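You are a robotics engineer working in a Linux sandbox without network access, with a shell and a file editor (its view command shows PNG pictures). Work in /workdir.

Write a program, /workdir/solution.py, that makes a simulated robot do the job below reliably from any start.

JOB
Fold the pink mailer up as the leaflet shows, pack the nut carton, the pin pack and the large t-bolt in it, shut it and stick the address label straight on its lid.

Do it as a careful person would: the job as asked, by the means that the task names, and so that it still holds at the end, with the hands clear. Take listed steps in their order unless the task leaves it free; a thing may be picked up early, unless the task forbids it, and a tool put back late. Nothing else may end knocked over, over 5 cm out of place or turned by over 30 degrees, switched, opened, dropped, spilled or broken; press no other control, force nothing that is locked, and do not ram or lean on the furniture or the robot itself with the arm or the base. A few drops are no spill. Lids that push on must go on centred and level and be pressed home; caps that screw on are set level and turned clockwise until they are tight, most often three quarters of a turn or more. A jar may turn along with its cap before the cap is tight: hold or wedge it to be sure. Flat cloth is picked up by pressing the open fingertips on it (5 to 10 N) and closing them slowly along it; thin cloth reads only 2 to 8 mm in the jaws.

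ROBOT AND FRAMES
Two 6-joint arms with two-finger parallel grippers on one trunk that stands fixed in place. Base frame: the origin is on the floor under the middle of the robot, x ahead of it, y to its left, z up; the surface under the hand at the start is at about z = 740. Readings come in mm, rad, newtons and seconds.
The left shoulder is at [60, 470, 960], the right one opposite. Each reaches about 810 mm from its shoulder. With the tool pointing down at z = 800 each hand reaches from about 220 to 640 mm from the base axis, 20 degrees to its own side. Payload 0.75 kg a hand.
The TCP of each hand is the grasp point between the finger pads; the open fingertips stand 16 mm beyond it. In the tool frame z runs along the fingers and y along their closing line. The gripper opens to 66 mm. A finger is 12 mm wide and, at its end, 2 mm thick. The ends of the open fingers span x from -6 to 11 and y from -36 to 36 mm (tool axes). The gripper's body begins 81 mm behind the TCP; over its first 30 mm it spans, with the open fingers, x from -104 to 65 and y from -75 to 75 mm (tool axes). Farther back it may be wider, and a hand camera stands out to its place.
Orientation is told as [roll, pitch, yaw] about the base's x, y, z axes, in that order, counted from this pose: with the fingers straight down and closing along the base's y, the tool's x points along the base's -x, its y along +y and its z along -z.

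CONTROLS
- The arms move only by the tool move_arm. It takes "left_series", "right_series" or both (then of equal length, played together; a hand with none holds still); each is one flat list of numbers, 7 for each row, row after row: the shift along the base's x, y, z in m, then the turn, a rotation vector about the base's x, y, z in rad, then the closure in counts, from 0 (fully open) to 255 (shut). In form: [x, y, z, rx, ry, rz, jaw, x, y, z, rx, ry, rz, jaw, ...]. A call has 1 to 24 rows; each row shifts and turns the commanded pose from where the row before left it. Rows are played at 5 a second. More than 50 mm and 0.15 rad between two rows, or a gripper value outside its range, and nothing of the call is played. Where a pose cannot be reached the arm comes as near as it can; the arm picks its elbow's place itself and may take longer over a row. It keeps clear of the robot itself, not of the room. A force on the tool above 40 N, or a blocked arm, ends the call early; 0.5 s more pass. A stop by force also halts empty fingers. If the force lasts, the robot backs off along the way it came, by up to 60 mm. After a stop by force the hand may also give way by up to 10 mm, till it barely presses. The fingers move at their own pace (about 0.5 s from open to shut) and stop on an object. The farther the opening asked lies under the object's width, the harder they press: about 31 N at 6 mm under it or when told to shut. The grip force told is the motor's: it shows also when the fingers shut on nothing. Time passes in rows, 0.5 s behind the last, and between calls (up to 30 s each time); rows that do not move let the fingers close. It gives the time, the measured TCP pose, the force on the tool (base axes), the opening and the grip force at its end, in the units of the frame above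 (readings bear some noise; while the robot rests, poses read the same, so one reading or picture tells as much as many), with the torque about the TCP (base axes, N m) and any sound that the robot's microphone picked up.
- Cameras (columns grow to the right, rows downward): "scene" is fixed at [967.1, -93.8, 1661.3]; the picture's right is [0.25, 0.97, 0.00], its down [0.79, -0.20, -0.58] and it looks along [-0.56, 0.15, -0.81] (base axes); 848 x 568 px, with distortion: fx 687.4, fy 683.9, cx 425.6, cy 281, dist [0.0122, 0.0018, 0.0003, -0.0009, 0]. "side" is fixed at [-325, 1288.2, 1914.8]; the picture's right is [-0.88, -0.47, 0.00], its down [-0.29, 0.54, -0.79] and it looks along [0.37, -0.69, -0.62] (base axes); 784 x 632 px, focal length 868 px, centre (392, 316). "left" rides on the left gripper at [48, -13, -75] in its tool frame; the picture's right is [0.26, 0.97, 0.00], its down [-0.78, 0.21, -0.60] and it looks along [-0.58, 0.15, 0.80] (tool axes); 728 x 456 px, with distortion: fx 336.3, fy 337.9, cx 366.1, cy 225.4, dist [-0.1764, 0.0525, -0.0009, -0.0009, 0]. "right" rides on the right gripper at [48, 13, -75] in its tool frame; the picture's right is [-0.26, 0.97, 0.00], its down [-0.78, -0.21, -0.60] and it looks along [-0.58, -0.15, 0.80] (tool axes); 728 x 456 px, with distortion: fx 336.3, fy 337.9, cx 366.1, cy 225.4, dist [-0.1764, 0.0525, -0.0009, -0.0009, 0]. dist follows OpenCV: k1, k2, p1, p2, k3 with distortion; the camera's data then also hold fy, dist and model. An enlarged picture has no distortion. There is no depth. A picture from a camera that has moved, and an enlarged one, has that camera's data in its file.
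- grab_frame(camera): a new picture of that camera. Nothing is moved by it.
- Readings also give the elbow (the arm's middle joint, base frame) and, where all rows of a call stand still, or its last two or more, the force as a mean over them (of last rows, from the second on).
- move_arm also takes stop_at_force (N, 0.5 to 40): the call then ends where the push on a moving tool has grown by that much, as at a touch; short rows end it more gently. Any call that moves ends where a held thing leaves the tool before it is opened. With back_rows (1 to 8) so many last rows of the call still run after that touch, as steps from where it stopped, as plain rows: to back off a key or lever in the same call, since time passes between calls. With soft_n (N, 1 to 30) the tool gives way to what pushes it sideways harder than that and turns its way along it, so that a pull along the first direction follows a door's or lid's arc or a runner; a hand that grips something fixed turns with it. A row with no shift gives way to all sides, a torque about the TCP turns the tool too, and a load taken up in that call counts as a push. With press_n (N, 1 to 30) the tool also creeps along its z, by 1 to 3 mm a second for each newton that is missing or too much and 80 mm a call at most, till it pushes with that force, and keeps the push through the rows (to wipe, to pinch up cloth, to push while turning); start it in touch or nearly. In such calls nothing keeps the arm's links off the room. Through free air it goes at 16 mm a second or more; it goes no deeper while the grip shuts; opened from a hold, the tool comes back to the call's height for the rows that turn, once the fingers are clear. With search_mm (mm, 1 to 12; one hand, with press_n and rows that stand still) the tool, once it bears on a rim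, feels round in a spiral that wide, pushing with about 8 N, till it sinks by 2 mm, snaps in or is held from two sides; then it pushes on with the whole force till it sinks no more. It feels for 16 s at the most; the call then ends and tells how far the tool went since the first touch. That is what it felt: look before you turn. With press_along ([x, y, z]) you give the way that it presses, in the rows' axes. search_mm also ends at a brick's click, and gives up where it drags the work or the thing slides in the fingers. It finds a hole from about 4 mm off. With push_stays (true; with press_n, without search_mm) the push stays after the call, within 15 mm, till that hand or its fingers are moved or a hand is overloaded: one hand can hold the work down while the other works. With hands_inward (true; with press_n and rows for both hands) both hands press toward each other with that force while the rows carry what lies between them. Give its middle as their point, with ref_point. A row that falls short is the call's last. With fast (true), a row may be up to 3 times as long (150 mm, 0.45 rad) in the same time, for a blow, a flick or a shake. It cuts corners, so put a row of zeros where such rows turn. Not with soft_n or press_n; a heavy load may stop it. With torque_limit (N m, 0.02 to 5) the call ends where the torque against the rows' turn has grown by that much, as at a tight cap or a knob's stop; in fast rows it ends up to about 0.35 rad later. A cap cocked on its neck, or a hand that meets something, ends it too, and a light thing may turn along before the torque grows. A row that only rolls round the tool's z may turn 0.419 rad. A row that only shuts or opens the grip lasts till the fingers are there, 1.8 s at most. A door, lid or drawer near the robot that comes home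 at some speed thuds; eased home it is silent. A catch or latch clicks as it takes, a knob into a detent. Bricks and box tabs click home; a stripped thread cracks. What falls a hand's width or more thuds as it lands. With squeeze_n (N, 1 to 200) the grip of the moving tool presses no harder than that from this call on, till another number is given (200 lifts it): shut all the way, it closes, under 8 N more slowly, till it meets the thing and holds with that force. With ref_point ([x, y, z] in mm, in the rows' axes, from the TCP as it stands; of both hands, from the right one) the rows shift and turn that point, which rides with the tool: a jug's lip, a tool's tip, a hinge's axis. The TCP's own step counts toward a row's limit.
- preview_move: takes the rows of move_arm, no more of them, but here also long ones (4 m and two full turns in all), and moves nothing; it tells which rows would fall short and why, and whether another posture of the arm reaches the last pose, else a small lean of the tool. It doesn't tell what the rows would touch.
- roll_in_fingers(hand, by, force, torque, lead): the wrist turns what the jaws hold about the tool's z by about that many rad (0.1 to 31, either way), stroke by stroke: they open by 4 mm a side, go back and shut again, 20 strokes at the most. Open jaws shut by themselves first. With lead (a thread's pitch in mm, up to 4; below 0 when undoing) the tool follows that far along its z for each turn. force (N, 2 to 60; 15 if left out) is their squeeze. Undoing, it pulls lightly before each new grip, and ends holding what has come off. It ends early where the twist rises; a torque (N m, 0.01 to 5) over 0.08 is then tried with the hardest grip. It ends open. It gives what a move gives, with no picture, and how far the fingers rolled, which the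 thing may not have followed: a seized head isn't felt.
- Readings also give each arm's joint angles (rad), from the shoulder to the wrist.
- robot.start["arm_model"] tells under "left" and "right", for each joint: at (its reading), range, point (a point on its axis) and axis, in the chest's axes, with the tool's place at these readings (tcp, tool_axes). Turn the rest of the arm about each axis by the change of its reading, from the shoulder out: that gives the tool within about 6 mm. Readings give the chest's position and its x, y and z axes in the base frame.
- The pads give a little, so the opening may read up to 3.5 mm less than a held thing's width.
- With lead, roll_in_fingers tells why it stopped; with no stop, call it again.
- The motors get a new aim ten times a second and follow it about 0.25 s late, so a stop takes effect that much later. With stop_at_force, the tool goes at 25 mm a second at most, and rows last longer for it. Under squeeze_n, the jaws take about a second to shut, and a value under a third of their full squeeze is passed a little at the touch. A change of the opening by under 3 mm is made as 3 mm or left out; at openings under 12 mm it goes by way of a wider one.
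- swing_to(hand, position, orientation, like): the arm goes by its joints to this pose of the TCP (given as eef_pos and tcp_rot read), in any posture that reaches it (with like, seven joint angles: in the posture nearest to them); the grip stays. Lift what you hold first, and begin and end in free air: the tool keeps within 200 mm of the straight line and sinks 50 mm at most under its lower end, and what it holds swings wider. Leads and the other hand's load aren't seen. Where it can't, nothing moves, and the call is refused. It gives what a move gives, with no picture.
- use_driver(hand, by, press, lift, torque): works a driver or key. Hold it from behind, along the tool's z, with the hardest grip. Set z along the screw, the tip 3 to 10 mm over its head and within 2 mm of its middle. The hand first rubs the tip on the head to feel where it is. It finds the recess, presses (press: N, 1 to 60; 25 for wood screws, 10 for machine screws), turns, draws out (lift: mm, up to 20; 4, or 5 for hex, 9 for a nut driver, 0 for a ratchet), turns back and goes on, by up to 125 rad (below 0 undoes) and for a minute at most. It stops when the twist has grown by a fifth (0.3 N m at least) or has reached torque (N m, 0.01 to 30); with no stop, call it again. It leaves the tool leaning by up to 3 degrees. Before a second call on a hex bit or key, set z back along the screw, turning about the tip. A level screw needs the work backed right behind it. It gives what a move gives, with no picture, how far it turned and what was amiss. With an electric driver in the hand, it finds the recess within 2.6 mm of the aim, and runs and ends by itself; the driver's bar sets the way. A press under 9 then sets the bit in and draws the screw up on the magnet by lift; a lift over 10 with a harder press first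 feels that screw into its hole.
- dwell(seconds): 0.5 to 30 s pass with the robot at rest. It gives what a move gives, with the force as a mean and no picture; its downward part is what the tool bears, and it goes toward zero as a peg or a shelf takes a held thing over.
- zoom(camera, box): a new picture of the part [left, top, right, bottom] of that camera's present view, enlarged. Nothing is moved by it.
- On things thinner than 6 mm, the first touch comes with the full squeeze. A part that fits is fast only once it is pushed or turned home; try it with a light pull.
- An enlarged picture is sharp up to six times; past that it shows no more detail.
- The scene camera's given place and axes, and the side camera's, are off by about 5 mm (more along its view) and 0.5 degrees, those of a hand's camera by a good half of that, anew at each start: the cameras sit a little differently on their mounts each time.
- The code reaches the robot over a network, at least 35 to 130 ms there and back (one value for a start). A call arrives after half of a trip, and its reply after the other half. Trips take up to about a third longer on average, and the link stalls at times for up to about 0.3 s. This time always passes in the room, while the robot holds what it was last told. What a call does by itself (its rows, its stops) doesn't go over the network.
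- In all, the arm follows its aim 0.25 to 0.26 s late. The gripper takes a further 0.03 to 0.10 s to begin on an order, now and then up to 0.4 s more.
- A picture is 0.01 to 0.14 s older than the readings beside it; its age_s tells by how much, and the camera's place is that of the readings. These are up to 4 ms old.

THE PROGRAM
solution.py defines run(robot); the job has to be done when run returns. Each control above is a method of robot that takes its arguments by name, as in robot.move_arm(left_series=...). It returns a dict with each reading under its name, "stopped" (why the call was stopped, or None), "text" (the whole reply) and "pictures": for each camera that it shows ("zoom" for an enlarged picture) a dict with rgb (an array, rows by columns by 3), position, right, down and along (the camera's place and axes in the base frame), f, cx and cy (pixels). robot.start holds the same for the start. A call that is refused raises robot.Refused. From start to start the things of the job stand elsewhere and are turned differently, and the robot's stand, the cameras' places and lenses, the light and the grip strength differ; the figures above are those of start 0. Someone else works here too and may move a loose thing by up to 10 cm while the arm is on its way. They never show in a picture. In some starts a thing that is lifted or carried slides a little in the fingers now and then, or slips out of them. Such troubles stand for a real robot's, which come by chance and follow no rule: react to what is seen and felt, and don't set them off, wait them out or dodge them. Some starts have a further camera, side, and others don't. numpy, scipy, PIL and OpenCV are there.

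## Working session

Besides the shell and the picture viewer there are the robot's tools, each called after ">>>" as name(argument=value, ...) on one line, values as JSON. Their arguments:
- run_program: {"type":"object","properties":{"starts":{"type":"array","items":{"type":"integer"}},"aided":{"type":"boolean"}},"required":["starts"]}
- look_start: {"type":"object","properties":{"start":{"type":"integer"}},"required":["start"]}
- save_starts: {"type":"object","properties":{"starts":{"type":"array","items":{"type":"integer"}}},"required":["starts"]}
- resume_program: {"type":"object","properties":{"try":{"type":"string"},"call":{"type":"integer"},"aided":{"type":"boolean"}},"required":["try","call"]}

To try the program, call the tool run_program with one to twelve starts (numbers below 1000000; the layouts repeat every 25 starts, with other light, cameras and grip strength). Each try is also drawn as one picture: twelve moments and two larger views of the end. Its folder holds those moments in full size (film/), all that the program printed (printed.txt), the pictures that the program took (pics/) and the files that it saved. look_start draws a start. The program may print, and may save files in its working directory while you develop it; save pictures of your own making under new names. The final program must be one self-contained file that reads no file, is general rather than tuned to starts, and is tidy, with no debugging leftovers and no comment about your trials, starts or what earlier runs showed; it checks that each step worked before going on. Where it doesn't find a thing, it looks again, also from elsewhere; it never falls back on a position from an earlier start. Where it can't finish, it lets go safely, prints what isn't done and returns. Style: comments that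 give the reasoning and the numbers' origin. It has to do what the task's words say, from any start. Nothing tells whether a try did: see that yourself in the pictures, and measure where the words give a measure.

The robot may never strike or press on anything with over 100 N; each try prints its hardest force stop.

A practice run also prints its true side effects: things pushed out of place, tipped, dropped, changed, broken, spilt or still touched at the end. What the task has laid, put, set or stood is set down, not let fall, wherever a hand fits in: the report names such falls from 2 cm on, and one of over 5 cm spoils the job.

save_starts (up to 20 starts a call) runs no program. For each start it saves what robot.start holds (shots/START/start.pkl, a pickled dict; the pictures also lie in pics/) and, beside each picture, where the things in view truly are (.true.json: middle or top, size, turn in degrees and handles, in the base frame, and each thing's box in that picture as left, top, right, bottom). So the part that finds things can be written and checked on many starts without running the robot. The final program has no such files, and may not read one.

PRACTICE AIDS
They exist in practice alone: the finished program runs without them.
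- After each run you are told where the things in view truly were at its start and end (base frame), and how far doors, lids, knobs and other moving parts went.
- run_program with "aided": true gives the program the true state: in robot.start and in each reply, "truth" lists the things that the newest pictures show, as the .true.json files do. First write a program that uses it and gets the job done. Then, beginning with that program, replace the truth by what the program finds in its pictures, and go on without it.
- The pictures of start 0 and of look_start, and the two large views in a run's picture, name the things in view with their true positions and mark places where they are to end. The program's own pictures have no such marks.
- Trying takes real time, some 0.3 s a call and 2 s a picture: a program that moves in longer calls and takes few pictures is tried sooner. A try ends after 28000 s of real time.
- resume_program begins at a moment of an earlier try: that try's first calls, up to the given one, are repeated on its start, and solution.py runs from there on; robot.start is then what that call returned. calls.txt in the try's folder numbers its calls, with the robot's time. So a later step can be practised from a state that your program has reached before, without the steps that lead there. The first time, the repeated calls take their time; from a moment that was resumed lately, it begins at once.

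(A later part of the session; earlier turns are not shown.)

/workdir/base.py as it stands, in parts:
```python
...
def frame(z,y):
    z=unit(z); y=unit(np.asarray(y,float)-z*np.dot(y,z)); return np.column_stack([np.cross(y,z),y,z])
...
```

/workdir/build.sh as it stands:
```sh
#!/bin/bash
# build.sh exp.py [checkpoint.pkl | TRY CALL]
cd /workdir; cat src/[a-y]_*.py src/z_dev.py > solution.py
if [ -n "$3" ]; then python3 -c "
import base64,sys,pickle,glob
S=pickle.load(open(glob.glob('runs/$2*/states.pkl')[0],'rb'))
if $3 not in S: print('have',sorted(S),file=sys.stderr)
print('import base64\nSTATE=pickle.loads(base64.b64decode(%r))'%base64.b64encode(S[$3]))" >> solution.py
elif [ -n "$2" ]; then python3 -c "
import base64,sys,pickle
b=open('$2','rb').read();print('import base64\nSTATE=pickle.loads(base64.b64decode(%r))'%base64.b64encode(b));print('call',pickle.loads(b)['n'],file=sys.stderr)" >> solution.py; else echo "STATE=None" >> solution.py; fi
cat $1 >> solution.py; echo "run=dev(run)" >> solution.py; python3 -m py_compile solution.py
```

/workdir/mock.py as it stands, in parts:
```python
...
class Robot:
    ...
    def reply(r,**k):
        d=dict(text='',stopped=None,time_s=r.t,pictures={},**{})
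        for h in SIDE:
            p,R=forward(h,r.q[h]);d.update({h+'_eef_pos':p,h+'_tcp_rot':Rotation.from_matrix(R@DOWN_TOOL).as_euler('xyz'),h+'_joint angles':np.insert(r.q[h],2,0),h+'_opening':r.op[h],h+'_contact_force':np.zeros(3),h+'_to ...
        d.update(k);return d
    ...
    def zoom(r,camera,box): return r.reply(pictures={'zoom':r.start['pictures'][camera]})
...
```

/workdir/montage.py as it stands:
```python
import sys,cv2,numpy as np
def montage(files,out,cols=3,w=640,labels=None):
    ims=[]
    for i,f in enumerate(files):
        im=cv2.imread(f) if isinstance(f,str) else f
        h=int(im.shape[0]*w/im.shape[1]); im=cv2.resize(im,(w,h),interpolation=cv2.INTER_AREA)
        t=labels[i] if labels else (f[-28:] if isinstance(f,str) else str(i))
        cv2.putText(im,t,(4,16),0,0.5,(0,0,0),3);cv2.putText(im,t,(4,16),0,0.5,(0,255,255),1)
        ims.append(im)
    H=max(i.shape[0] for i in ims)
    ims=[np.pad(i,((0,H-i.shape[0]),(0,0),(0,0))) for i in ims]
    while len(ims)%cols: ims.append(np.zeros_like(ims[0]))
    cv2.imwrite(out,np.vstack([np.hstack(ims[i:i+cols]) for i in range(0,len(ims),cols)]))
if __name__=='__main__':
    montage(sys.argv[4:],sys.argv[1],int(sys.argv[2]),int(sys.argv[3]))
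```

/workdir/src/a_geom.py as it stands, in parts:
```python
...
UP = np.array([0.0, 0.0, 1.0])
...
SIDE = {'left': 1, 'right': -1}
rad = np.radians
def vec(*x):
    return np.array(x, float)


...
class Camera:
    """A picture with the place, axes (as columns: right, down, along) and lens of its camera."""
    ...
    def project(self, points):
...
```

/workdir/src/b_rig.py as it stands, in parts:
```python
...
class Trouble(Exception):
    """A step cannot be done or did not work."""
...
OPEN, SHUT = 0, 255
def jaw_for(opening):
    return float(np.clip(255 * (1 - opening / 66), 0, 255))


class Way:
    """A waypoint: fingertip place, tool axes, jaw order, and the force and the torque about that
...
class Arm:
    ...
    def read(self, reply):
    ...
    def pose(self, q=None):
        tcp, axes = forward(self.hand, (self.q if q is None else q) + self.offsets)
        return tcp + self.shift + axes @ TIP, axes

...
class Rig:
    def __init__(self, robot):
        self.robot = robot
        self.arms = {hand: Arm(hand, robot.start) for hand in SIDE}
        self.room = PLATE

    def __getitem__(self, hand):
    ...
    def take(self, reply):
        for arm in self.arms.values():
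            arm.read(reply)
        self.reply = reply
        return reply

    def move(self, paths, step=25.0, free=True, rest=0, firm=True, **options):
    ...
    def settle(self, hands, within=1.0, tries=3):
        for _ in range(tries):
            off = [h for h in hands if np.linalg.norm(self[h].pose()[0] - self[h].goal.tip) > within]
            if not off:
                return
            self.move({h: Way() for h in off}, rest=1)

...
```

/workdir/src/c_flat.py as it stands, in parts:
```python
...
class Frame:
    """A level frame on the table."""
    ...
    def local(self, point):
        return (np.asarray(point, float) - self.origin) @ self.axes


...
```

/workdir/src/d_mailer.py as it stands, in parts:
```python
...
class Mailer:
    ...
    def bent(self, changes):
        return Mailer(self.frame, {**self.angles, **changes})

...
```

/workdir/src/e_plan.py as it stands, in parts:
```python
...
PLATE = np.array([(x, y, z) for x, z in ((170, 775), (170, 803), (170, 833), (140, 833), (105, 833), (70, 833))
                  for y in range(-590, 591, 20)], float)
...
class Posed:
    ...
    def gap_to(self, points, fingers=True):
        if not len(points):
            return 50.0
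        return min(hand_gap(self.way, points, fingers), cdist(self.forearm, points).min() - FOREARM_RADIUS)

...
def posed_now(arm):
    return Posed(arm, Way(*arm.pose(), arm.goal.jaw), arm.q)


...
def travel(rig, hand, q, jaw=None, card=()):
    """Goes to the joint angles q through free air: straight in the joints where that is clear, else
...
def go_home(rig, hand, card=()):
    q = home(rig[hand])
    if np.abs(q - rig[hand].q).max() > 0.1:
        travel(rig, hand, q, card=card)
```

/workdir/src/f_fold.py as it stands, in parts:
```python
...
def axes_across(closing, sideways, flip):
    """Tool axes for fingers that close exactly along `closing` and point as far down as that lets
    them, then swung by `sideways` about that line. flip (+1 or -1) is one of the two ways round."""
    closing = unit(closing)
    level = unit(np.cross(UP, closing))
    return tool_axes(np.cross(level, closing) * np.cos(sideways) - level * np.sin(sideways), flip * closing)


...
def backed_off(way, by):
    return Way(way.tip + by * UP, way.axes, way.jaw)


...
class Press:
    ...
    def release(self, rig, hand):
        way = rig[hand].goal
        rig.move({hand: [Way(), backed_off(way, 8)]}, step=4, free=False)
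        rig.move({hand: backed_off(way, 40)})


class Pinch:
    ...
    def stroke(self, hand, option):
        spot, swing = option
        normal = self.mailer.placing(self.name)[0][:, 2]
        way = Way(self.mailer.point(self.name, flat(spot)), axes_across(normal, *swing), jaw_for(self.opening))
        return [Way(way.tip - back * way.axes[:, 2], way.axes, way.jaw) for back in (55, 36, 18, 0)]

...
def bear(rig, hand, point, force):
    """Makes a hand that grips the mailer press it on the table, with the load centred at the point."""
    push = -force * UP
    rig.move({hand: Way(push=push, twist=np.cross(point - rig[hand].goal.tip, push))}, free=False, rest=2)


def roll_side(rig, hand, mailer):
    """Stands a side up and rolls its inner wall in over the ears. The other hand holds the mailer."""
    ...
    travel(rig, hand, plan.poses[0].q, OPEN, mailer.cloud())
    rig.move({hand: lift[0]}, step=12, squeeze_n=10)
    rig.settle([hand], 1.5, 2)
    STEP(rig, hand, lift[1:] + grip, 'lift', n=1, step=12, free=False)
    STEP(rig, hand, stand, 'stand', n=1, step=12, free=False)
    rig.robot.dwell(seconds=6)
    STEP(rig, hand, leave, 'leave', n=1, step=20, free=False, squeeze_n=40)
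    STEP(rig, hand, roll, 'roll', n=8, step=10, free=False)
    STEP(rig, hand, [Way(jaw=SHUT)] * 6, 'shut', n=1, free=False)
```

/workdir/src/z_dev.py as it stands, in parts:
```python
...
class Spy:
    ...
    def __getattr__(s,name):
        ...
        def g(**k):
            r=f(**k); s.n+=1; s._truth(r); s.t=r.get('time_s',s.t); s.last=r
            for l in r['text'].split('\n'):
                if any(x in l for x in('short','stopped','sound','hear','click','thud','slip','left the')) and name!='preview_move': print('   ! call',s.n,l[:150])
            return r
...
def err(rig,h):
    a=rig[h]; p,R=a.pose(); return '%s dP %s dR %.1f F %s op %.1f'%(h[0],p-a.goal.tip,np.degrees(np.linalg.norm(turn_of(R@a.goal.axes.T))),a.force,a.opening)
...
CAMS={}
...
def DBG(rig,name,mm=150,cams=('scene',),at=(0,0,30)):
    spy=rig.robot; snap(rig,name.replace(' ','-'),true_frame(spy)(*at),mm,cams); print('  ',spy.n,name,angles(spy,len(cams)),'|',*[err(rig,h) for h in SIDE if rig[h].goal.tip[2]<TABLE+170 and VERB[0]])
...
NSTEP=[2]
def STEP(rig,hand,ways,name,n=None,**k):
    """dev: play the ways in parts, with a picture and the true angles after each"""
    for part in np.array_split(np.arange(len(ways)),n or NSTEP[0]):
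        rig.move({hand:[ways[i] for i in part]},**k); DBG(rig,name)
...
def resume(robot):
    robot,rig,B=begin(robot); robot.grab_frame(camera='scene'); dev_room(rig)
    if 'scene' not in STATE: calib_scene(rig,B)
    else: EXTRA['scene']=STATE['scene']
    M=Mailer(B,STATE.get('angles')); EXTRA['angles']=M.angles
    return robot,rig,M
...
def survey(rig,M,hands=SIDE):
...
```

View /workdir/v/a.png

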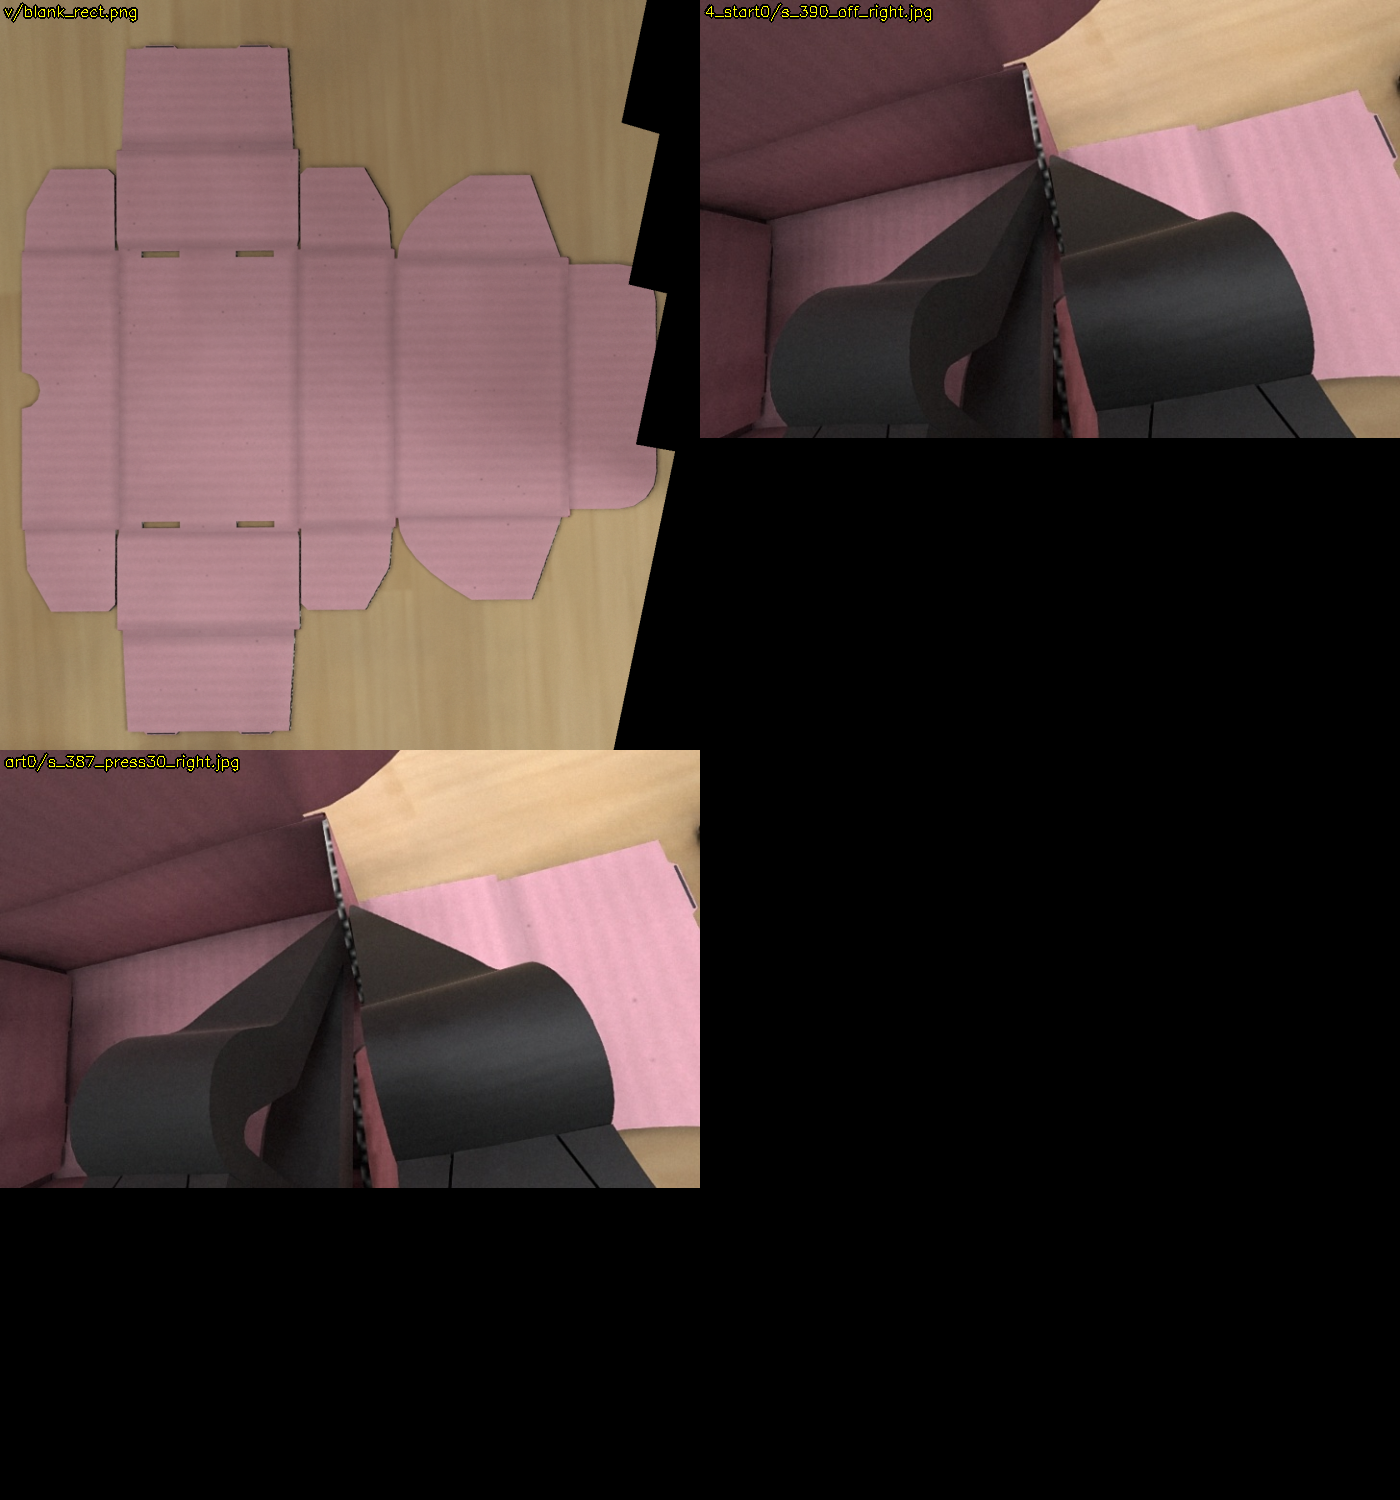

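```bash
cd /workdir && cat > e23.py <<'EOF'
def run(robot):
    robot,rig,M=resume(robot); h='left'; M=Mailer(Frame(359,7,rad(-9)),M.angles); B=M.frame
    def show(n):
        c=Camera(CAMS['scene']); u=c.project(B(0,85,30)); robot.zoom(camera='scene',box=[int(x) for x in (u[0]-45,u[1]-30,u[0]+45,u[1]+30)])
        T=robot.truth; o,t,i=[T['left '+k]['now'] for k in('outer wall','wall top','inner wall')]
        c=lambda a:vec(np.cos(rad(a)),np.sin(rad(a))); foot=vec(85.5,.8)+57.5*c(o)+5*c(o+t)+56.8*c(o+t+i)
        print(robot.n,n,o,t,i,'foot',foot.round(2).tolist(),B.local(a.pose()[0]),err(rig,h),robot.last.get('left_gripper_force'),[T['left '+k]['call'] for k in('outer wall','wall top','inner wall')])
    a=rig[h]; R=a.goal.axes
    rig.move({h:Way(B(0,82,80),R,jaw_for(22))},rest=3)
    for sq in(6,12,22):
        rig.move({h:Way(B(0,82,22))},step=12,squeeze_n=sq); rig.settle([h]); show('around')
        rig.move({h:[Way(jaw=SHUT)]*10},free=False); show('shut%d'%sq)
        for z in(19,16,12):
            rig.move({h:Way(B(0,82,z),push=-1.2*sq*UP)},step=2,rest=2,free=False); show('slide%d'%z)
        rig.move({h:[Way(jaw=jaw_for(22),push=-.3*sq*UP)]*8},free=False); show('open')
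    rig.move({h:Way(B(0,82,90))},step=12)
EOF
./build.sh e23.py 034 390
```

```text
(no output)
```

>>> resume_program(try="034_start0", call=390, aided=true)

```text
start 0: the program ran to its end; ended at 591 s after 48 calls; force stops 0; side effects: parcel right back ear is still touched; picture: runs/035_start0/film.png
truly, at the start (base frame, mm): pink mailer middle [361.0, 2.0, 741.0], turned -93.0 degrees; nut carton middle [427.0, 401.0, 760.0], turned 60.0 degrees; pink mailer inside top [365.0, 2.0, 742.0], turned -93.0 degrees; pin pack middle [395.0, 338.0, 761.0], turned 60.0 degrees; large t-bolt middle [462.0, 461.0, 760.0], turned 60.0 degrees; address label middle [299.0, -318.0, 815.0], turned -76.0 degrees; pink mailer front wall middle [279.0, 7.0, 741.0], turned to 0.0 degrees (shut 90.0, open 0.0); pink mailer right outer wall middle [355.0, -112.0, 741.0], turned to -0.0 degrees (shut 90.0, open 0.0); pink mailer back wall middle [444.0, -2.0, 741.0], turned to -0.0 degrees (shut 90.0, open 0.0); pink mailer right front ear middle [275.0, -100.0, 741.0], turned to -0.0 degrees (shut 90.0, open 0.0); pink mailer right wall top middle [353.0, -144.0, 741.0], turned to 0.0 degrees (shut 90.0, open 0.0); pink mailer right back ear middle [436.0, -108.0, 741.0], turned to 0.0 degrees (shut 90.0, open 0.0); pink mailer right inner wall middle [352.0, -174.0, 741.0], turned to 0.0 degrees (shut 90.0, open 0.0); pink mailer left outer wall middle [367.0, 117.0, 741.0], turned to -0.0 degrees (shut 90.0, open 0.0); pink mailer left front ear middle [286.0, 113.0, 741.0], turned to -0.0 degrees (shut 90.0, open 0.0); pink mailer left back ear middle [447.0, 105.0, 741.0], turned to 0.0 degrees (shut 90.0, open 0.0)
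truly, at the end (base frame, mm): pink mailer middle [363.0, 6.0, 741.0], turned -100.0 degrees; nut carton middle [427.0, 401.0, 760.0], turned 60.0 degrees; pink mailer inside top [367.0, 6.0, 742.0], turned -100.0 degrees; pin pack middle [395.0, 338.0, 761.0], turned 60.0 degrees; large t-bolt middle [462.0, 461.0, 760.0], turned 60.0 degrees; address label middle [299.0, -318.0, 815.0], turned -76.0 degrees; pink mailer right back ear middle [379.0, -82.0, 769.0], turned to 87.8 degrees (shut 90.0, open 0.0); pink mailer left wall top middle [377.0, 89.0, 799.0], turned to 87.2 degrees (shut 90.0, open 0.0); pink mailer right front ear middle [318.0, -69.0, 770.0], turned to 93.8 degrees (shut 90.0, open 0.0); pink mailer right outer wall middle [344.0, -107.0, 741.0], turned to 0.5 degrees (shut 90.0, open 0.0); pink mailer left lid wing middle [435.0, 95.0, 853.0], turned to -1.5 degrees (shut 90.0, open 0.0); pink mailer left inner wall middle [377.0, 87.0, 771.0], turned to 93.0 degrees (shut 90.0, open 0.0); pink mailer left outer wall middle [378.0, 91.0, 770.0], turned to 89.6 degrees (shut 90.0, open 0.0); pink mailer right wall top middle [338.0, -138.0, 742.0], turned to 0.8 degrees (shut 90.0, open 0.0); pink mailer right lid wing middle [401.0, -101.0, 853.0], turned to 0.4 degrees (shut 90.0, open 0.0); pink mailer left front ear middle [346.0, 94.0, 770.0], turned to 89.5 degrees (shut 90.0, open 0.0)
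truly, parts that move: pink mailer front wall turns from 90 (shut) to 0 (open) degrees: 0 at the start, 0 to 0 on the way, 0 at the end; pink mailer right outer wall turns from 90 (shut) to 0 (open) degrees: -0 at the start, -0 to 0.8 on the way, 0.5 at the end; pink mailer back wall turns from 90 (shut) to 0 (open) degrees: -0 at the start, -0 to -0 on the way, -0 at the end; pink mailer right front ear turns from 90 (shut) to 0 (open) degrees: -0 at the start, -0 to 93.8 on the way, 93.8 at the end; pink mailer right wall top turns from 90 (shut) to 0 (open) degrees: 0 at the start, 0 to 0.8 on the way, 0.8 at the end; pink mailer right back ear turns from 90 (shut) to 0 (open) degrees: 0 at the start, 0 to 88.4 on the way, 87.8 at the end; pink mailer right inner wall turns from 90 (shut) to 0 (open) degrees: 0 at the start, 0 to 0 on the way, 0 at the end; pink mailer left outer wall turns from 90 (shut) to 0 (open) degrees: -0 at the start, -0 to 90.5 on the way, 89.6 at the end
 97.4 foot [69.22, 4.6] [-2.8 82.2 19.7] l dP [-2.7  0.6 -2.3] dR 0.5 F [ 1.  -3.1 -3.7] op 22.1 None [397, 397, 397]
399 shut6 89.7 74.5 105.8 foot [80.99, 2.86] [ 1.9 83.4 23.4] l dP [2.1 1.1 1.4] dR 0.3 F [-1.1  1.5 -0.7] op 6.0 None [399, 399, 399]
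401 slide19 89.6 82.6 97.8 foot [80.95, 2.18] [ 2.  83.6 19.3] l dP [2.3 1.3 0.3] dR 0.4 F [ 1.1 -0.5 10. ] op 6.3 None [401, 401, 401]
403 slide16 89.6 83.5 96.9 foot [80.94, 2.1] [ 2.1 83.9 17.1] l dP [2.4 1.6 1.1] dR 0.3 F [-4.8  7.1 10.7] op 6.2 None [403, 403, 403]
405 slide12 89.6 84.4 96.1 foot [81.03, 2.02] [ 2.9 83.3 13.5] l dP [3.  0.8 1.5] dR 0.3 F [ 0.4  0.8 11.7] op 6.2 None [405, 405, 405]
407 open 89.5 83.6 95.7 foot [79.85, 2.11] [-2.5 85.2  5.4] l dP [-2.   3.5 -6.6] dR 0.8 F [ 1.9 -1.4  0.1] op 22.2 None [407, 407, 407]
412 around 89.5 83.6 95.7 foot [79.85, 2.11] [ 0.6 80.9 23. ] l dP [ 0.4 -1.2  1. ] dR 0.3 F [-0.2  3.   2.2] op 22.2 None [412, 412, 412]
414 shut12 89.6 84.7 95.8 foot [81.03, 2.0] [-0.8 83.2 20.5] l dP [-0.6  1.3 -1.5] dR 0.1 F [-0.6  1.3  2.4] op 5.9 None [414, 414, 414]
   ! call 415 heard: click, click
416 slide19 89.6 88.2 92.3 foot [81.0, 1.69] [-0.  82.7 18.8] l dP [ 0.1  0.7 -0.2] dR 0.3 F [-3.1  4.3 18. ] op 6.0 None [416, 416, 416]
418 slide16 90.0 88.2 92.3 foot [81.0, 1.66] [ 0.3 82.4 16.4] l dP [0.4 0.4 0.4] dR 0.2 F [-1.2  3.1 18.2] op 6.0 None [418, 418, 418]
420 slide12 89.6 88.2 92.2 foot [80.91, 1.69] [ 0.6 82.9 10.1] l dP [ 0.8  0.7 -1.9] dR 0.1 F [-1.5  3.8 17. ] op 6.0 None [420, 420, 420]
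422 open 89.5 87.3 92.2 foot [80.02, 1.79] [-1.3 82.3  8.6] l dP [-1.2  0.5 -3.4] dR 0.4 F [ 1.1 -0.4 -3.9] op 22.0 None [422, 422, 422]
427 around 89.5 87.2 92.2 foot [79.92, 1.8] [-0.5 80.  21.5] l dP [-0.8 -1.9 -0.5] dR 0.4 F [-4.5  3.9  2.2] op 22.0 None [427, 427, 427]
429 shut22 89.6 87.5 93.0 foot [81.01, 1.75] [-0.4 83.2 20.7] l dP [-0.2  1.3 -1.3] dR 0.2 F [ 3.5 -5.3 -0.2] op 5.8 None [429, 429, 429]
431 slide19 89.6 87.5 93.0 foot [81.01, 1.75] [ 0.2 83.2 18.3] l dP [ 0.4  1.1 -0.7] dR 0.1 F [-2.5  2.9 26.3] op 5.8 None [431, 431, 431]
433 slide16 89.6 87.5 93.0 foot [81.01, 1.75] [-0.  83.4 13.9] l dP [ 0.2  1.4 -2.1] dR 0.2 F [-2.9  4.3 26.5] op 5.8 None [433, 433, 433]
435 slide12 89.6 87.5 93.0 foot [81.01, 1.75] [ 0.6 82.9 10.1] l dP [ 0.8  0.7 -1.9] dR 0.1 F [-3.   4.2 26.3] op 5.8 None [435, 435, 435]
437 open 89.6 87.2 93.0 foot [80.71, 1.78] [-1.4 84.7  5.1] l dP [-1.   2.9 -6.9] dR 0.8 F [ 1.6 -1.1 -3.7] op 21.7 None [437, 437, 437]
last call 438
```

```bash
cd /workdir
python3 - <<'EOF'
import re
p='/workdir/src/f_fold.py'; s=open(p).read()
s=s.replace("""    STEP(rig, hand, [Way(jaw=SHUT)] * 6, 'shut', n=1, free=False)
""","""    snap_tabs(rig, hand, mailer, plan.option)


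def snap_tabs(rig, hand, mailer, swing):
    \"\"\"Pinches the double wall and lets the fingers slide down it. The outer wall stands on the base,
    so only the inner one is dragged along, till its two tabs click into their slots.\"\"\"
    s, clicks = SIDE[hand], rig.clicks
    axes = axes_across(mailer.frame.way(0, s, 0), *swing)
    high, low = (mailer.frame(-18, 83 * s, z) for z in (21, 11))
    for squeeze in (12, 17, 10, 20):
        rig.move({hand: [Way(high, axes, jaw_for(10))] + [Way(jaw=SHUT)] * 7}, step=6, free=False, squeeze_n=squeeze)
        rig.move({hand: [Way(push=-1.2 * squeeze * UP), Way(low, push=-1.2 * squeeze * UP)]}, step=2, free=False, rest=2)
        DBG(rig, 'snap')
        if rig.clicks - clicks >= 2:
            return rig.move({hand: [Way(push=-10 * UP)] * 3}, free=False, squeeze_n=30)
        rig.move({hand: [Way()] * 2 + [Way(jaw=jaw_for(10))] * 4}, free=False)
    raise Trouble(f'the tabs of the {hand} wall do not click in')


def let_go(rig, hand, opening=26, back=55):
    way = rig[hand].goal
    rig.move({hand: [Way(), Way(), Way(jaw=jaw_for(opening))]}, free=False, rest=3)
    rig.move({hand: Way(way.tip - back * way.axes[:, 2])}, step=15)
""")
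s=s.replace("""        way = rig[hand].goal
        rig.move({hand: [Way(), Way(), Way(jaw=jaw_for(self.opening))]}, free=False, rest=2)
        rig.move({hand: Way(way.tip - 55 * way.axes[:, 2])}, step=15)
""","""        let_go(rig, hand, self.opening)
""")
open(p,'w').write(s)
p='/workdir/src/b_rig.py'; s=open(p).read()
s=s.replace("""        self.room = PLATE
""","""        self.room, self.clicks = PLATE, 0
""").replace("""        self.reply = reply
        return reply""","""        self.reply = reply
        self.clicks += sum(line.count('click') for line in reply['text'].splitlines() if line.startswith('heard'))
        return reply""")
open(p,'w').write(s)
p='/workdir/src/e_plan.py'; s=open(p).read()
s=s.replace("""        travel(rig, hand, q, card=card)""","""        travel(rig, hand, q, card=card)
    if rig[hand].goal.jaw != OPEN:
        rig.move({hand: Way(jaw=OPEN)}, rest=2)""")
open(p,'w').write(s)
EOF
cat > e24.py <<'EOF'
NSTEP[0]=2
def run(robot):
    robot,rig,M=resume(robot); mock=robot.start.get('mock')
    M=Mailer(Frame(361,6,rad(-10)),M.angles).bent({'left outer':90,'left top':88,'left inner':92,'back':88}); B=M.frame; h='left'
    rig.move({h:Way(B(-18,83,90),jaw=jaw_for(22))}); rig.move({h:Way(B(-18,83,16))},step=12,squeeze_n=30); rig.settle([h])
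    rig.move({h:[Way(jaw=SHUT)]*6+[Way(push=-10*UP)]},free=False)
    let_go(rig,'right'); M=survey(rig,M,['right']); print('== call',robot.n)
    roll_side(rig,'right',M); print('== call',robot.n)
    let_go(rig,'right'); let_go(rig,'left'); M=survey(rig,M); DBG(rig,'box')
EOF
./build.sh e24.py 035 438 && python3 mock.py | tail
```

```text
   461 roll box [361.0, 2.0, 741.0] yaw -3 tilt 0 |  | l dP [ -5.5  11.2 -20.8] dR 2.8 F [0. 0. 0.] op 0.0 r dP [2.1 7.4 3. ] dR 0.9 F [0. 0. 0.] op 40.6
   462 roll box [361.0, 2.0, 741.0] yaw -3 tilt 0 |  | l dP [ -5.5  11.2 -20.8] dR 2.8 F [0. 0. 0.] op 0.0 r dP [1.4 5.9 2.2] dR 0.5 F [0. 0. 0.] op 38.6
   463 roll box [361.0, 2.0, 741.0] yaw -3 tilt 0 |  | l dP [ -5.5  11.2 -20.8] dR 2.8 F [0. 0. 0.] op 0.0 r dP [1.4 5.7 2.2] dR 0.5 F [0. 0. 0.] op 32.7
   464 roll box [361.0, 2.0, 741.0] yaw -3 tilt 0 |  | l dP [ -5.5  11.2 -20.8] dR 2.8 F [0. 0. 0.] op 0.0 r dP [1.4 5.6 2.2] dR 0.5 F [0. 0. 0.] op 21.9
   465 roll box [361.0, 2.0, 741.0] yaw -3 tilt 0 |  | l dP [ -5.5  11.2 -20.8] dR 2.8 F [0. 0. 0.] op 0.0 r dP [-2.4 -2.7 -3.3] dR 1.0 F [0. 0. 0.] op 8.1
   467 snap box [361.0, 2.0, 741.0] yaw -3 tilt 0 |  | l dP [ -5.5  11.2 -20.8] dR 2.8 F [0. 0. 0.] op 0.0 r dP [ -6.7 -13.1 -20.1] dR 2.9 F [0. 0. 0.] op 0.0
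   470 snap box [361.0, 2.0, 741.0] yaw -3 tilt 0 |  | l dP [ -5.5  11.2 -20.8] dR 2.8 F [0. 0. 0.] op 0.0 r dP [-12.2 -15.9 -27. ] dR 3.9 F [0. 0. 0.] op 0.0
   473 snap box [361.0, 2.0, 741.0] yaw -3 tilt 0 |  | l dP [ -5.5  11.2 -20.8] dR 2.8 F [0. 0. 0.] op 0.0 r dP [ -5.5 -11.3 -17.3] dR 2.5 F [0. 0. 0.] op 0.0
   476 snap box [361.0, 2.0, 741.0] yaw -3 tilt 0 |  | l dP [ -5.5  11.2 -20.8] dR 2.8 F [0. 0. 0.] op 0.0 r dP [-14.  -18.7 -31.1] dR 4.5 F [0. 0. 0.] op 0.0
last call 477Traceback (most recent call last):
  File "/workdir/mock.py", line 29, in <module>
    t=time.time();G['run'](Robot());print('cpu',round(time.time()-t,1))
                  ~~~~~~~~^^^^^^^^^
  File "/workdir/solution.py", line 1183, in run
    try: f(robot)
         ~^^^^^^^
  File "/workdir/solution.py", line 1288, in run
    roll_side(rig,'right',M); print('== call',robot.n)
    ~~~~~~~~~^^^^^^^^^^^^^^^
  File "/workdir/solution.py", line 1096, in roll_side
    snap_tabs(rig, hand, mailer, plan.option)
    ~~~~~~~~~^^^^^^^^^^^^^^^^^^^^^^^^^^^^^^^^
  File "/workdir/solution.py", line 1112, in snap_tabs
    raise Trouble(f'the tabs of the {hand} wall do not click in')
<run_path>.Trouble: the tabs of the right wall do not click in
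```

```bash
cd /workdir && sed -i "s/d=dict(text='',stopped/d=dict(text='heard: click, click',stopped/" mock.py && sed -i "s/and name!='preview_move': print/and name!='preview_move' and not s.start.get('mock'): print/" src/z_dev.py && ./build.sh e24.py 035 438 && python3 mock.py | tail -3 | cut -c1-150
```

```text
   477 box box [361.0, 2.0, 741.0] yaw -3 tilt 0 |  |
last call 477
cpu 0.4
```

>>> resume_program(try="035_start0", call=438, aided=true)

```text
start 0: the program crashed; ended at 602 s after 9 calls; force stops 0; side effects: parcel left side is still touched; parcel left inner is still touched; picture: runs/036_start0/film.png
truly, at the start (base frame, mm): pink mailer middle [361.0, 2.0, 741.0], turned -93.0 degrees; nut carton middle [427.0, 401.0, 760.0], turned 60.0 degrees; pink mailer inside top [365.0, 2.0, 742.0], turned -93.0 degrees; pin pack middle [395.0, 338.0, 761.0], turned 60.0 degrees; large t-bolt middle [462.0, 461.0, 760.0], turned 60.0 degrees; address label middle [299.0, -318.0, 815.0], turned -76.0 degrees; pink mailer front wall middle [279.0, 7.0, 741.0], turned to 0.0 degrees (shut 90.0, open 0.0); pink mailer right outer wall middle [355.0, -112.0, 741.0], turned to -0.0 degrees (shut 90.0, open 0.0); pink mailer back wall middle [444.0, -2.0, 741.0], turned to -0.0 degrees (shut 90.0, open 0.0); pink mailer right front ear middle [275.0, -100.0, 741.0], turned to -0.0 degrees (shut 90.0, open 0.0); pink mailer right wall top middle [353.0, -144.0, 741.0], turned to 0.0 degrees (shut 90.0, open 0.0); pink mailer right back ear middle [436.0, -108.0, 741.0], turned to 0.0 degrees (shut 90.0, open 0.0); pink mailer right inner wall middle [352.0, -174.0, 741.0], turned to 0.0 degrees (shut 90.0, open 0.0); pink mailer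 left outer wall middle [367.0, 117.0, 741.0], turned to -0.0 degrees (shut 90.0, open 0.0); pink mailer left front ear middle [286.0, 113.0, 741.0], turned to -0.0 degrees (shut 90.0, open 0.0); pink mailer left back ear middle [447.0, 105.0, 741.0], turned to 0.0 degrees (shut 90.0, open 0.0)
truly, at the end (base frame, mm): pink mailer middle [365.0, 5.0, 743.0], turned -98.0 degrees; nut carton middle [427.0, 401.0, 760.0], turned 60.0 degrees; pink mailer inside top [369.0, 5.0, 744.0], turned -98.0 degrees; pin pack middle [395.0, 338.0, 761.0], turned 60.0 degrees; large t-bolt middle [462.0, 461.0, 760.0], turned 60.0 degrees; address label middle [299.0, -318.0, 815.0], turned -76.0 degrees; pink mailer left outer wall middle [378.0, 91.0, 770.0], turned to 89.6 degrees (shut 90.0, open 0.0); pink mailer left inner wall middle [378.0, 87.0, 771.0], turned to 92.8 degrees (shut 90.0, open 0.0); pink mailer left wall top middle [378.0, 89.0, 799.0], turned to 87.7 degrees (shut 90.0, open 0.0); pink mailer right front ear middle [322.0, -70.0, 774.0], turned to 93.7 degrees (shut 90.0, open 0.0); pink mailer right back ear middle [383.0, -81.0, 773.0], turned to 88.9 degrees (shut 90.0, open 0.0); pink mailer left back ear middle [408.0, 84.0, 768.0], turned to 89.5 degrees (shut 90.0, open 0.0); pink mailer right outer wall middle [349.0, -108.0, 746.0], turned to 0.5 degrees (shut 90.0, open 0.0); pink mailer right lid wing middle [406.0, -98.0, 857.0], turned to 0.4 degrees (shut 90.0, open 0.0); pink mailer right wall top middle [344.0, -139.0, 747.0], turned to 0.8 degrees (shut 90.0, open 0.0); pink mailer front wall middle [311.0, 14.0, 772.0], turned to 87.1 degrees (shut 90.0, open 0.0)
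truly, parts that move: pink mailer front wall turns from 90 (shut) to 0 (open) degrees: 0 at the start, 0 to 87.1 on the way, 87.1 at the end; pink mailer right outer wall turns from 90 (shut) to 0 (open) degrees: -0 at the start, -0 to 0.8 on the way, 0.5 at the end; pink mailer back wall turns from 90 (shut) to 0 (open) degrees: -0 at the start, -0 to -0 on the way, -0 at the end; pink mailer right front ear turns from 90 (shut) to 0 (open) degrees: -0 at the start, -0 to 93.8 on the way, 93.7 at the end; pink mailer right wall top turns from 90 (shut) to 0 (open) degrees: 0 at the start, 0 to 0.8 on the way, 0.8 at the end; pink mailer right back ear turns from 90 (shut) to 0 (open) degrees: 0 at the start, 0 to 88.9 on the way, 88.9 at the end; pink mailer right inner wall turns from 90 (shut) to 0 (open) degrees: 0 at the start, 0 to 0 on the way, 0 at the end; pink mailer left outer wall turns from 90 (shut) to 0 (open) degrees: -0 at the start, -0 to 90 on the way, 89.6 at the end
   ! call 447 right hand out of reach, approached as far as the arm can: row 3 (row 3: the arm would meet the robot's body; short by 13.0 mm and 0.0 rad)
last call 447
Traceback (most recent call last):
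  File "solution.py", line 1183, in run
    try: f(robot)
         ~^^^^^^^
  File "solution.py", line 1287, in run
    let_go(rig,'right'); M=survey(rig,M,['right']); print('== call',robot.n)
    ~~~~~~^^^^^^^^^^^^^
  File "solution.py", line 1118, in let_go
    rig.move({hand: Way(way.tip - back * way.axes[:, 2])}, step=15)
    ~~~~~~~~^^^^^^^^^^^^^^^^^^^^^^^^^^^^^^^^^^^^^^^^^^^^^^^^^^^^^^^
  File "solution.py", line 1179, in _logged
    return _move(rig,*a,**k)
  File "solution.py", line 305, in move
    raise Trouble(f"a move was stopped: {failure}")
<run_path>.Trouble: a move was stopped: a row fell short
```

```bash
cd /workdir && ls runs/036_start0/film | tail -3; python3 montage.py v/a.png 2 780 start0/pics/000_side.png runs/036_start0/film/$(ls runs/036_start0/film | tail -1)
```

```text
09_591s.png
10_602s.png
11_602s.png
```

View /workdir/v/a.png

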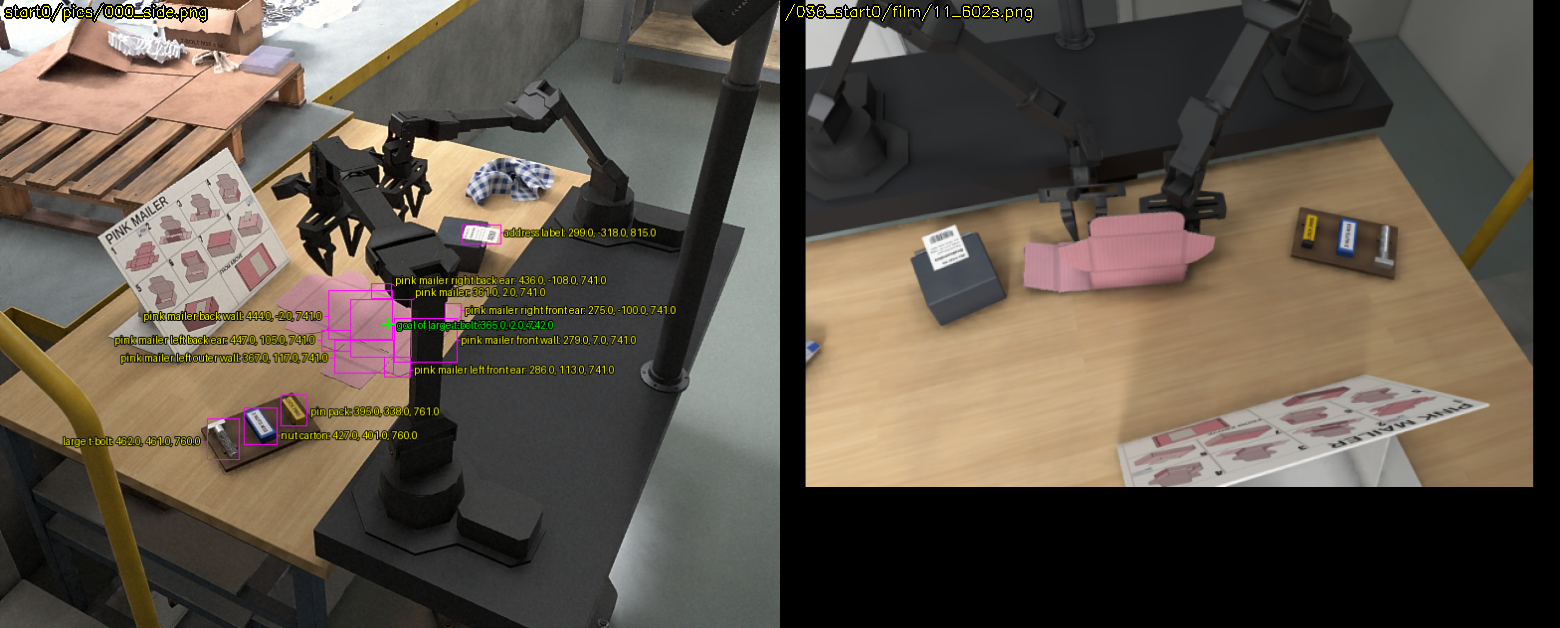

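```bash
cd /workdir && cat > lib.py <<'EOF'
"""exec the sources for offline use"""
import glob,os,pickle,json
import numpy as np
for f in sorted(glob.glob('/workdir/src/[a-y]_*.py')): exec(compile(open(f).read(),f,'exec'))
np.set_printoptions(precision=1,suppress=True,linewidth=170)
def arms_of(tr,call):
    st=pickle.loads(pickle.load(open(glob.glob(f'/workdir/runs/{tr}*/states.pkl')[0],'rb'))[call]); out={}
    for h,d in st['arms'].items():
        a=Arm.__new__(Arm); a.__dict__.update(d); w=Way(); w.__dict__.update(d['goal']); a.goal=w; out[h]=a
    return out,st
EOF
python3 -c "
from lib import *
A,st=arms_of('036',447); a=A['right']
print(a.pose(),a.offsets*57,a.shift)
PL=np.array([(170,y,z) for y in range(-200,200,3) for z in range(770,834,3)]+[(x,y,833) for y in range(-200,200,3) for x in range(100,170,3)],float)
p=posed_now(a); print('gap true',p.gap_to(PL))
a.offsets*=0;a.shift*=0; p=posed_now(a); print('gap as read',p.gap_to(PL)); print(p.points[np.argsort(p.points[:,0]+p.points[:,2])[:4]])
"
```

```text
(array([359.2, -77.6, 803.6]), array([[ 0.6, -0.1,  0.8],
       [-0.1, -1. , -0.1],
       [ 0.8,  0. , -0.6]])) [-0.6 -0.3  0.1  2.2  0.8 -2.2] [ 0.3 -0.6 -1.7]
gap true -2.654182170304466
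gap as read -4.205615649611062
[[162.5 -68.1 811.8]
 [165.2 -45.2 812.4]
 [182.4 -70.  795.9]
 [167.9 -22.4 812.9]]
```

```bash
cd /workdir && python3 - <<'EOF'
p='/workdir/src/f_fold.py'; s=open(p).read()
s=s.replace("""    rig.move({hand: Way(way.tip - back * way.axes[:, 2])}, step=15)
""","""    rig.move({hand: Way(way.tip + back * UP)}, step=15)
""")
s=s.replace("""        return [Way(way.tip - back * way.axes[:, 2], way.axes, way.jaw) for back in (55, 36, 18, 0)]""","""        return [backed_off(way, by) for by in (55, 36, 18, 0)]""")
s=s.replace("""            return rig.move({hand: [Way(push=-10 * UP)] * 3}, free=False, squeeze_n=30)
""","""            rig.move({hand: [Way(push=-10 * UP)] * 3}, free=False, squeeze_n=30)
            return bear(rig, hand, mailer.frame(-10, 55 * s, 0), 10)
""")
open(p,'w').write(s)
EOF
sed -i "s/    let_go(rig,'right'); M=survey(rig,M,\['right'\])/    bear(rig,h,B(-10,55,0),10); let_go(rig,'right'); M=survey(rig,M,['right'])/" e24.py; ./build.sh e24.py 035 438 && python3 mock.py | tail -1
```

```text
cpu 0.4
```

>>> resume_program(try="035_start0", call=438, aided=true)

```text
start 0: the program ran to its end; ended at 684 s after 68 calls; force stops 0; side effects: none; picture: runs/037_start0/film.png
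truly, at the start (base frame, mm): pink mailer middle [361.0, 2.0, 741.0], turned -93.0 degrees; nut carton middle [427.0, 401.0, 760.0], turned 60.0 degrees; pink mailer inside top [365.0, 2.0, 742.0], turned -93.0 degrees; pin pack middle [395.0, 338.0, 761.0], turned 60.0 degrees; large t-bolt middle [462.0, 461.0, 760.0], turned 60.0 degrees; address label middle [299.0, -318.0, 815.0], turned -76.0 degrees; pink mailer front wall middle [279.0, 7.0, 741.0], turned to 0.0 degrees (shut 90.0, open 0.0); pink mailer right outer wall middle [355.0, -112.0, 741.0], turned to -0.0 degrees (shut 90.0, open 0.0); pink mailer back wall middle [444.0, -2.0, 741.0], turned to -0.0 degrees (shut 90.0, open 0.0); pink mailer right front ear middle [275.0, -100.0, 741.0], turned to -0.0 degrees (shut 90.0, open 0.0); pink mailer right wall top middle [353.0, -144.0, 741.0], turned to 0.0 degrees (shut 90.0, open 0.0); pink mailer right back ear middle [436.0, -108.0, 741.0], turned to 0.0 degrees (shut 90.0, open 0.0); pink mailer right inner wall middle [352.0, -174.0, 741.0], turned to 0.0 degrees (shut 90.0, open 0.0); pink mailer left outer wall middle [367.0, 117.0, 741.0], turned to -0.0 degrees (shut 90.0, open 0.0); pink mailer left front ear middle [286.0, 113.0, 741.0], turned to -0.0 degrees (shut 90.0, open 0.0); pink mailer left back ear middle [447.0, 105.0, 741.0], turned to 0.0 degrees (shut 90.0, open 0.0)
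truly, at the end (base frame, mm): pink mailer middle [365.0, 5.0, 741.0], turned -99.0 degrees; nut carton middle [427.0, 401.0, 760.0], turned 60.0 degrees; pink mailer inside top [369.0, 5.0, 742.0], turned -99.0 degrees; pin pack middle [395.0, 338.0, 761.0], turned 60.0 degrees; large t-bolt middle [462.0, 461.0, 760.0], turned 60.0 degrees; address label middle [299.0, -318.0, 815.0], turned -76.0 degrees; pink mailer right lid wing middle [405.0, -101.0, 853.0], turned to 0.3 degrees (shut 90.0, open 0.0); label feeder middle [341.0, -308.0, 777.0], turned -76.0 degrees; pink mailer left lid wing middle [436.0, 95.0, 853.0], turned to -1.4 degrees (shut 90.0, open 0.0); pink mailer left wall top middle [378.0, 88.0, 799.0], turned to 91.9 degrees (shut 90.0, open 0.0); pink mailer right wall top middle [352.0, -77.0, 799.0], turned to 89.2 degrees (shut 90.0, open 0.0); pink mailer left front ear middle [348.0, 93.0, 769.0], turned to 89.5 degrees (shut 90.0, open 0.0); pink mailer left outer wall middle [378.0, 91.0, 770.0], turned to 89.6 degrees (shut 90.0, open 0.0); pink mailer tuck flap middle [423.0, -3.0, 929.0], turned to 0.0 degrees (shut 90.0, open 0.0); pink mailer left inner wall middle [378.0, 86.0, 770.0], turned to 88.5 degrees (shut 90.0, open 0.0); pink mailer right outer wall middle [352.0, -80.0, 770.0], turned to 89.6 degrees (shut 90.0, open 0.0)
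truly, parts that move: pink mailer front wall turns from 90 (shut) to 0 (open) degrees: 0 at the start, 0 to 89.1 on the way, 89.1 at the end; pink mailer right outer wall turns from 90 (shut) to 0 (open) degrees: -0 at the start, -0 to 90.5 on the way, 89.6 at the end; pink mailer back wall turns from 90 (shut) to 0 (open) degrees: -0 at the start, -0 to 89.6 on the way, 89.5 at the end; pink mailer right front ear turns from 90 (shut) to 0 (open) degrees: -0 at the start, -0 to 93.8 on the way, 89.5 at the end; pink mailer right wall top turns from 90 (shut) to 0 (open) degrees: 0 at the start, -4.4 to 102.8 on the way, 89.2 at the end; pink mailer right back ear turns from 90 (shut) to 0 (open) degrees: 0 at the start, 0 to 95.1 on the way, 89.5 at the end; pink mailer right inner wall turns from 90 (shut) to 0 (open) degrees: 0 at the start, 0 to 105.7 on the way, 91.2 at the end; pink mailer left outer wall turns from 90 (shut) to 0 (open) degrees: -0 at the start, -0 to 89.6 on the way, 89.6 at the end
uter=89 Ltop=89 RBear=91 RFear=93 Rinner=31 Router=90 Rtop=10 | l dP [ 1.6  0.7 -0.1] dR 0.1 F [-0.6  1.4 11.2] op 5.3 r dP [ 0.7 -4.  -3. ] dR 0.9 F [-4.2 -6.5  3.9] op 39.3
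   471 roll box [366.0, 6.0, 742.0] yaw -9 tilt 1 | LBear=89 LFear=89 Linner=90 Louter=89 Ltop=90 RBear=95 RFear=93 Rinner=41 Router=90 Rtop=36 | l dP [ 1.6  0.7 -0.1] dR 0.1 F [-1.5  0.3 12.4] op 5.3 r dP [ 1.8 -2.2 -2.1] dR 0.5 F [-4.5 -7.8  3.6] op 39.5
   473 roll box [366.0, 6.0, 742.0] yaw -9 tilt 1 | LBear=89 LFear=89 Linner=90 Louter=89 Ltop=90 RBear=95 RFear=93 Rinner=41 Router=90 Rtop=59 | l dP [ 1.6  0.7 -0.1] dR 0.1 F [ 0.5  0.9 12.7] op 5.4 r dP [ 1.9  0.2 -0.9] dR 0.3 F [-3.4 -5.8  3. ] op 39.6
   475 roll box [366.0, 6.0, 742.0] yaw -9 tilt 1 | LBear=89 LFear=89 Linner=90 Louter=89 Ltop=90 RBear=95 RFear=93 Rinner=41 Router=90 Rtop=78 | l dP [ 1.6  0.7 -0.1] dR 0.1 F [-0.5  0.3 12.1] op 5.4 r dP [ 0.9 -0.4  0.2] dR 0.2 F [-3.9 -5.6  2.7] op 39.7
   477 roll box [366.0, 6.0, 741.0] yaw -9 tilt 0 | LBear=89 LFear=89 Linner=90 Louter=89 Ltop=90 RBear=94 RFear=92 Rinner=40 Router=89 Rtop=96 | l dP [ 1.6  0.7 -0.1] dR 0.1 F [ 0.   0.7 11.1] op 5.4 r dP [ 1.   0.  -1.1] dR 0.3 F [-3.6 -5.8  2.5] op 32.9
   479 roll box [366.0, 7.0, 741.0] yaw -9 tilt 0 | LBear=89 LFear=89 Linner=90 Louter=89 Ltop=90 RBear=93 RFear=91 Rinner=56 Router=90 Rtop=102 | l dP [ 1.7  1.  -0.2] dR 0.2 F [-0.6  0.5 13.5] op 5.4 r dP [ 0.3  0.1 -0.6] dR 0.0 F [-2.9 -5.8  3.1] op 21.6
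   481 roll box [366.0, 7.0, 741.0] yaw -9 tilt 0 | LBear=89 LFear=89 Linner=90 Louter=89 Ltop=90 RBear=89 RFear=89 Rinner=65 Router=89 Rtop=99 | l dP [ 1.8  0.9 -0.1] dR 0.2 F [-0.7  1.1 11.9] op 5.4 r dP [1.9 5.3 4.5] dR 1.5 F [1.3 3.7 5.9] op 15.8
   484 snap box [365.0, 6.0, 741.0] yaw -9 tilt 0 | LBear=89 LFear=89 Linner=89 Louter=89 Ltop=90 RBear=89 RFear=89 Rinner=67 Router=89 Rtop=97 | l dP [ 1.9 -1.2  0.4] dR 0.4 F [ 0.2 -0.1  9.9] op 5.4 r dP [-0.2  5.   7.5] dR 0.9 F [-0.2  1.3 26.4] op 16.3
   ! call 487 heard: click, click
   488 snap box [365.0, 5.0, 741.0] yaw -9 tilt 0 | LBear=89 LFear=89 Linner=89 Louter=89 Ltop=91 RBear=89 RFear=89 Rinner=91 Router=90 Rtop=89 | l dP [ 1.6 -0.9 -0.6] dR 0.3 F [-0.7 -0.3 10.6] op 5.4 r dP [-0.8  0.  -3.6] dR 0.1 F [ 1.1  3.2 21.8] op 5.9
== call 490
   seen 502 box [365.0, 5.0, 741.0] yaw -9 tilt 0 | LFear=89 Linner=88 Louter=89 Ltop=91 Router=89 Rtop=89
   506 box box [365.0, 5.0, 741.0] yaw -9 tilt 0 | LFear=89 Linner=88 Louter=89 Ltop=91 Router=89 Rtop=89 |
last call 506
```

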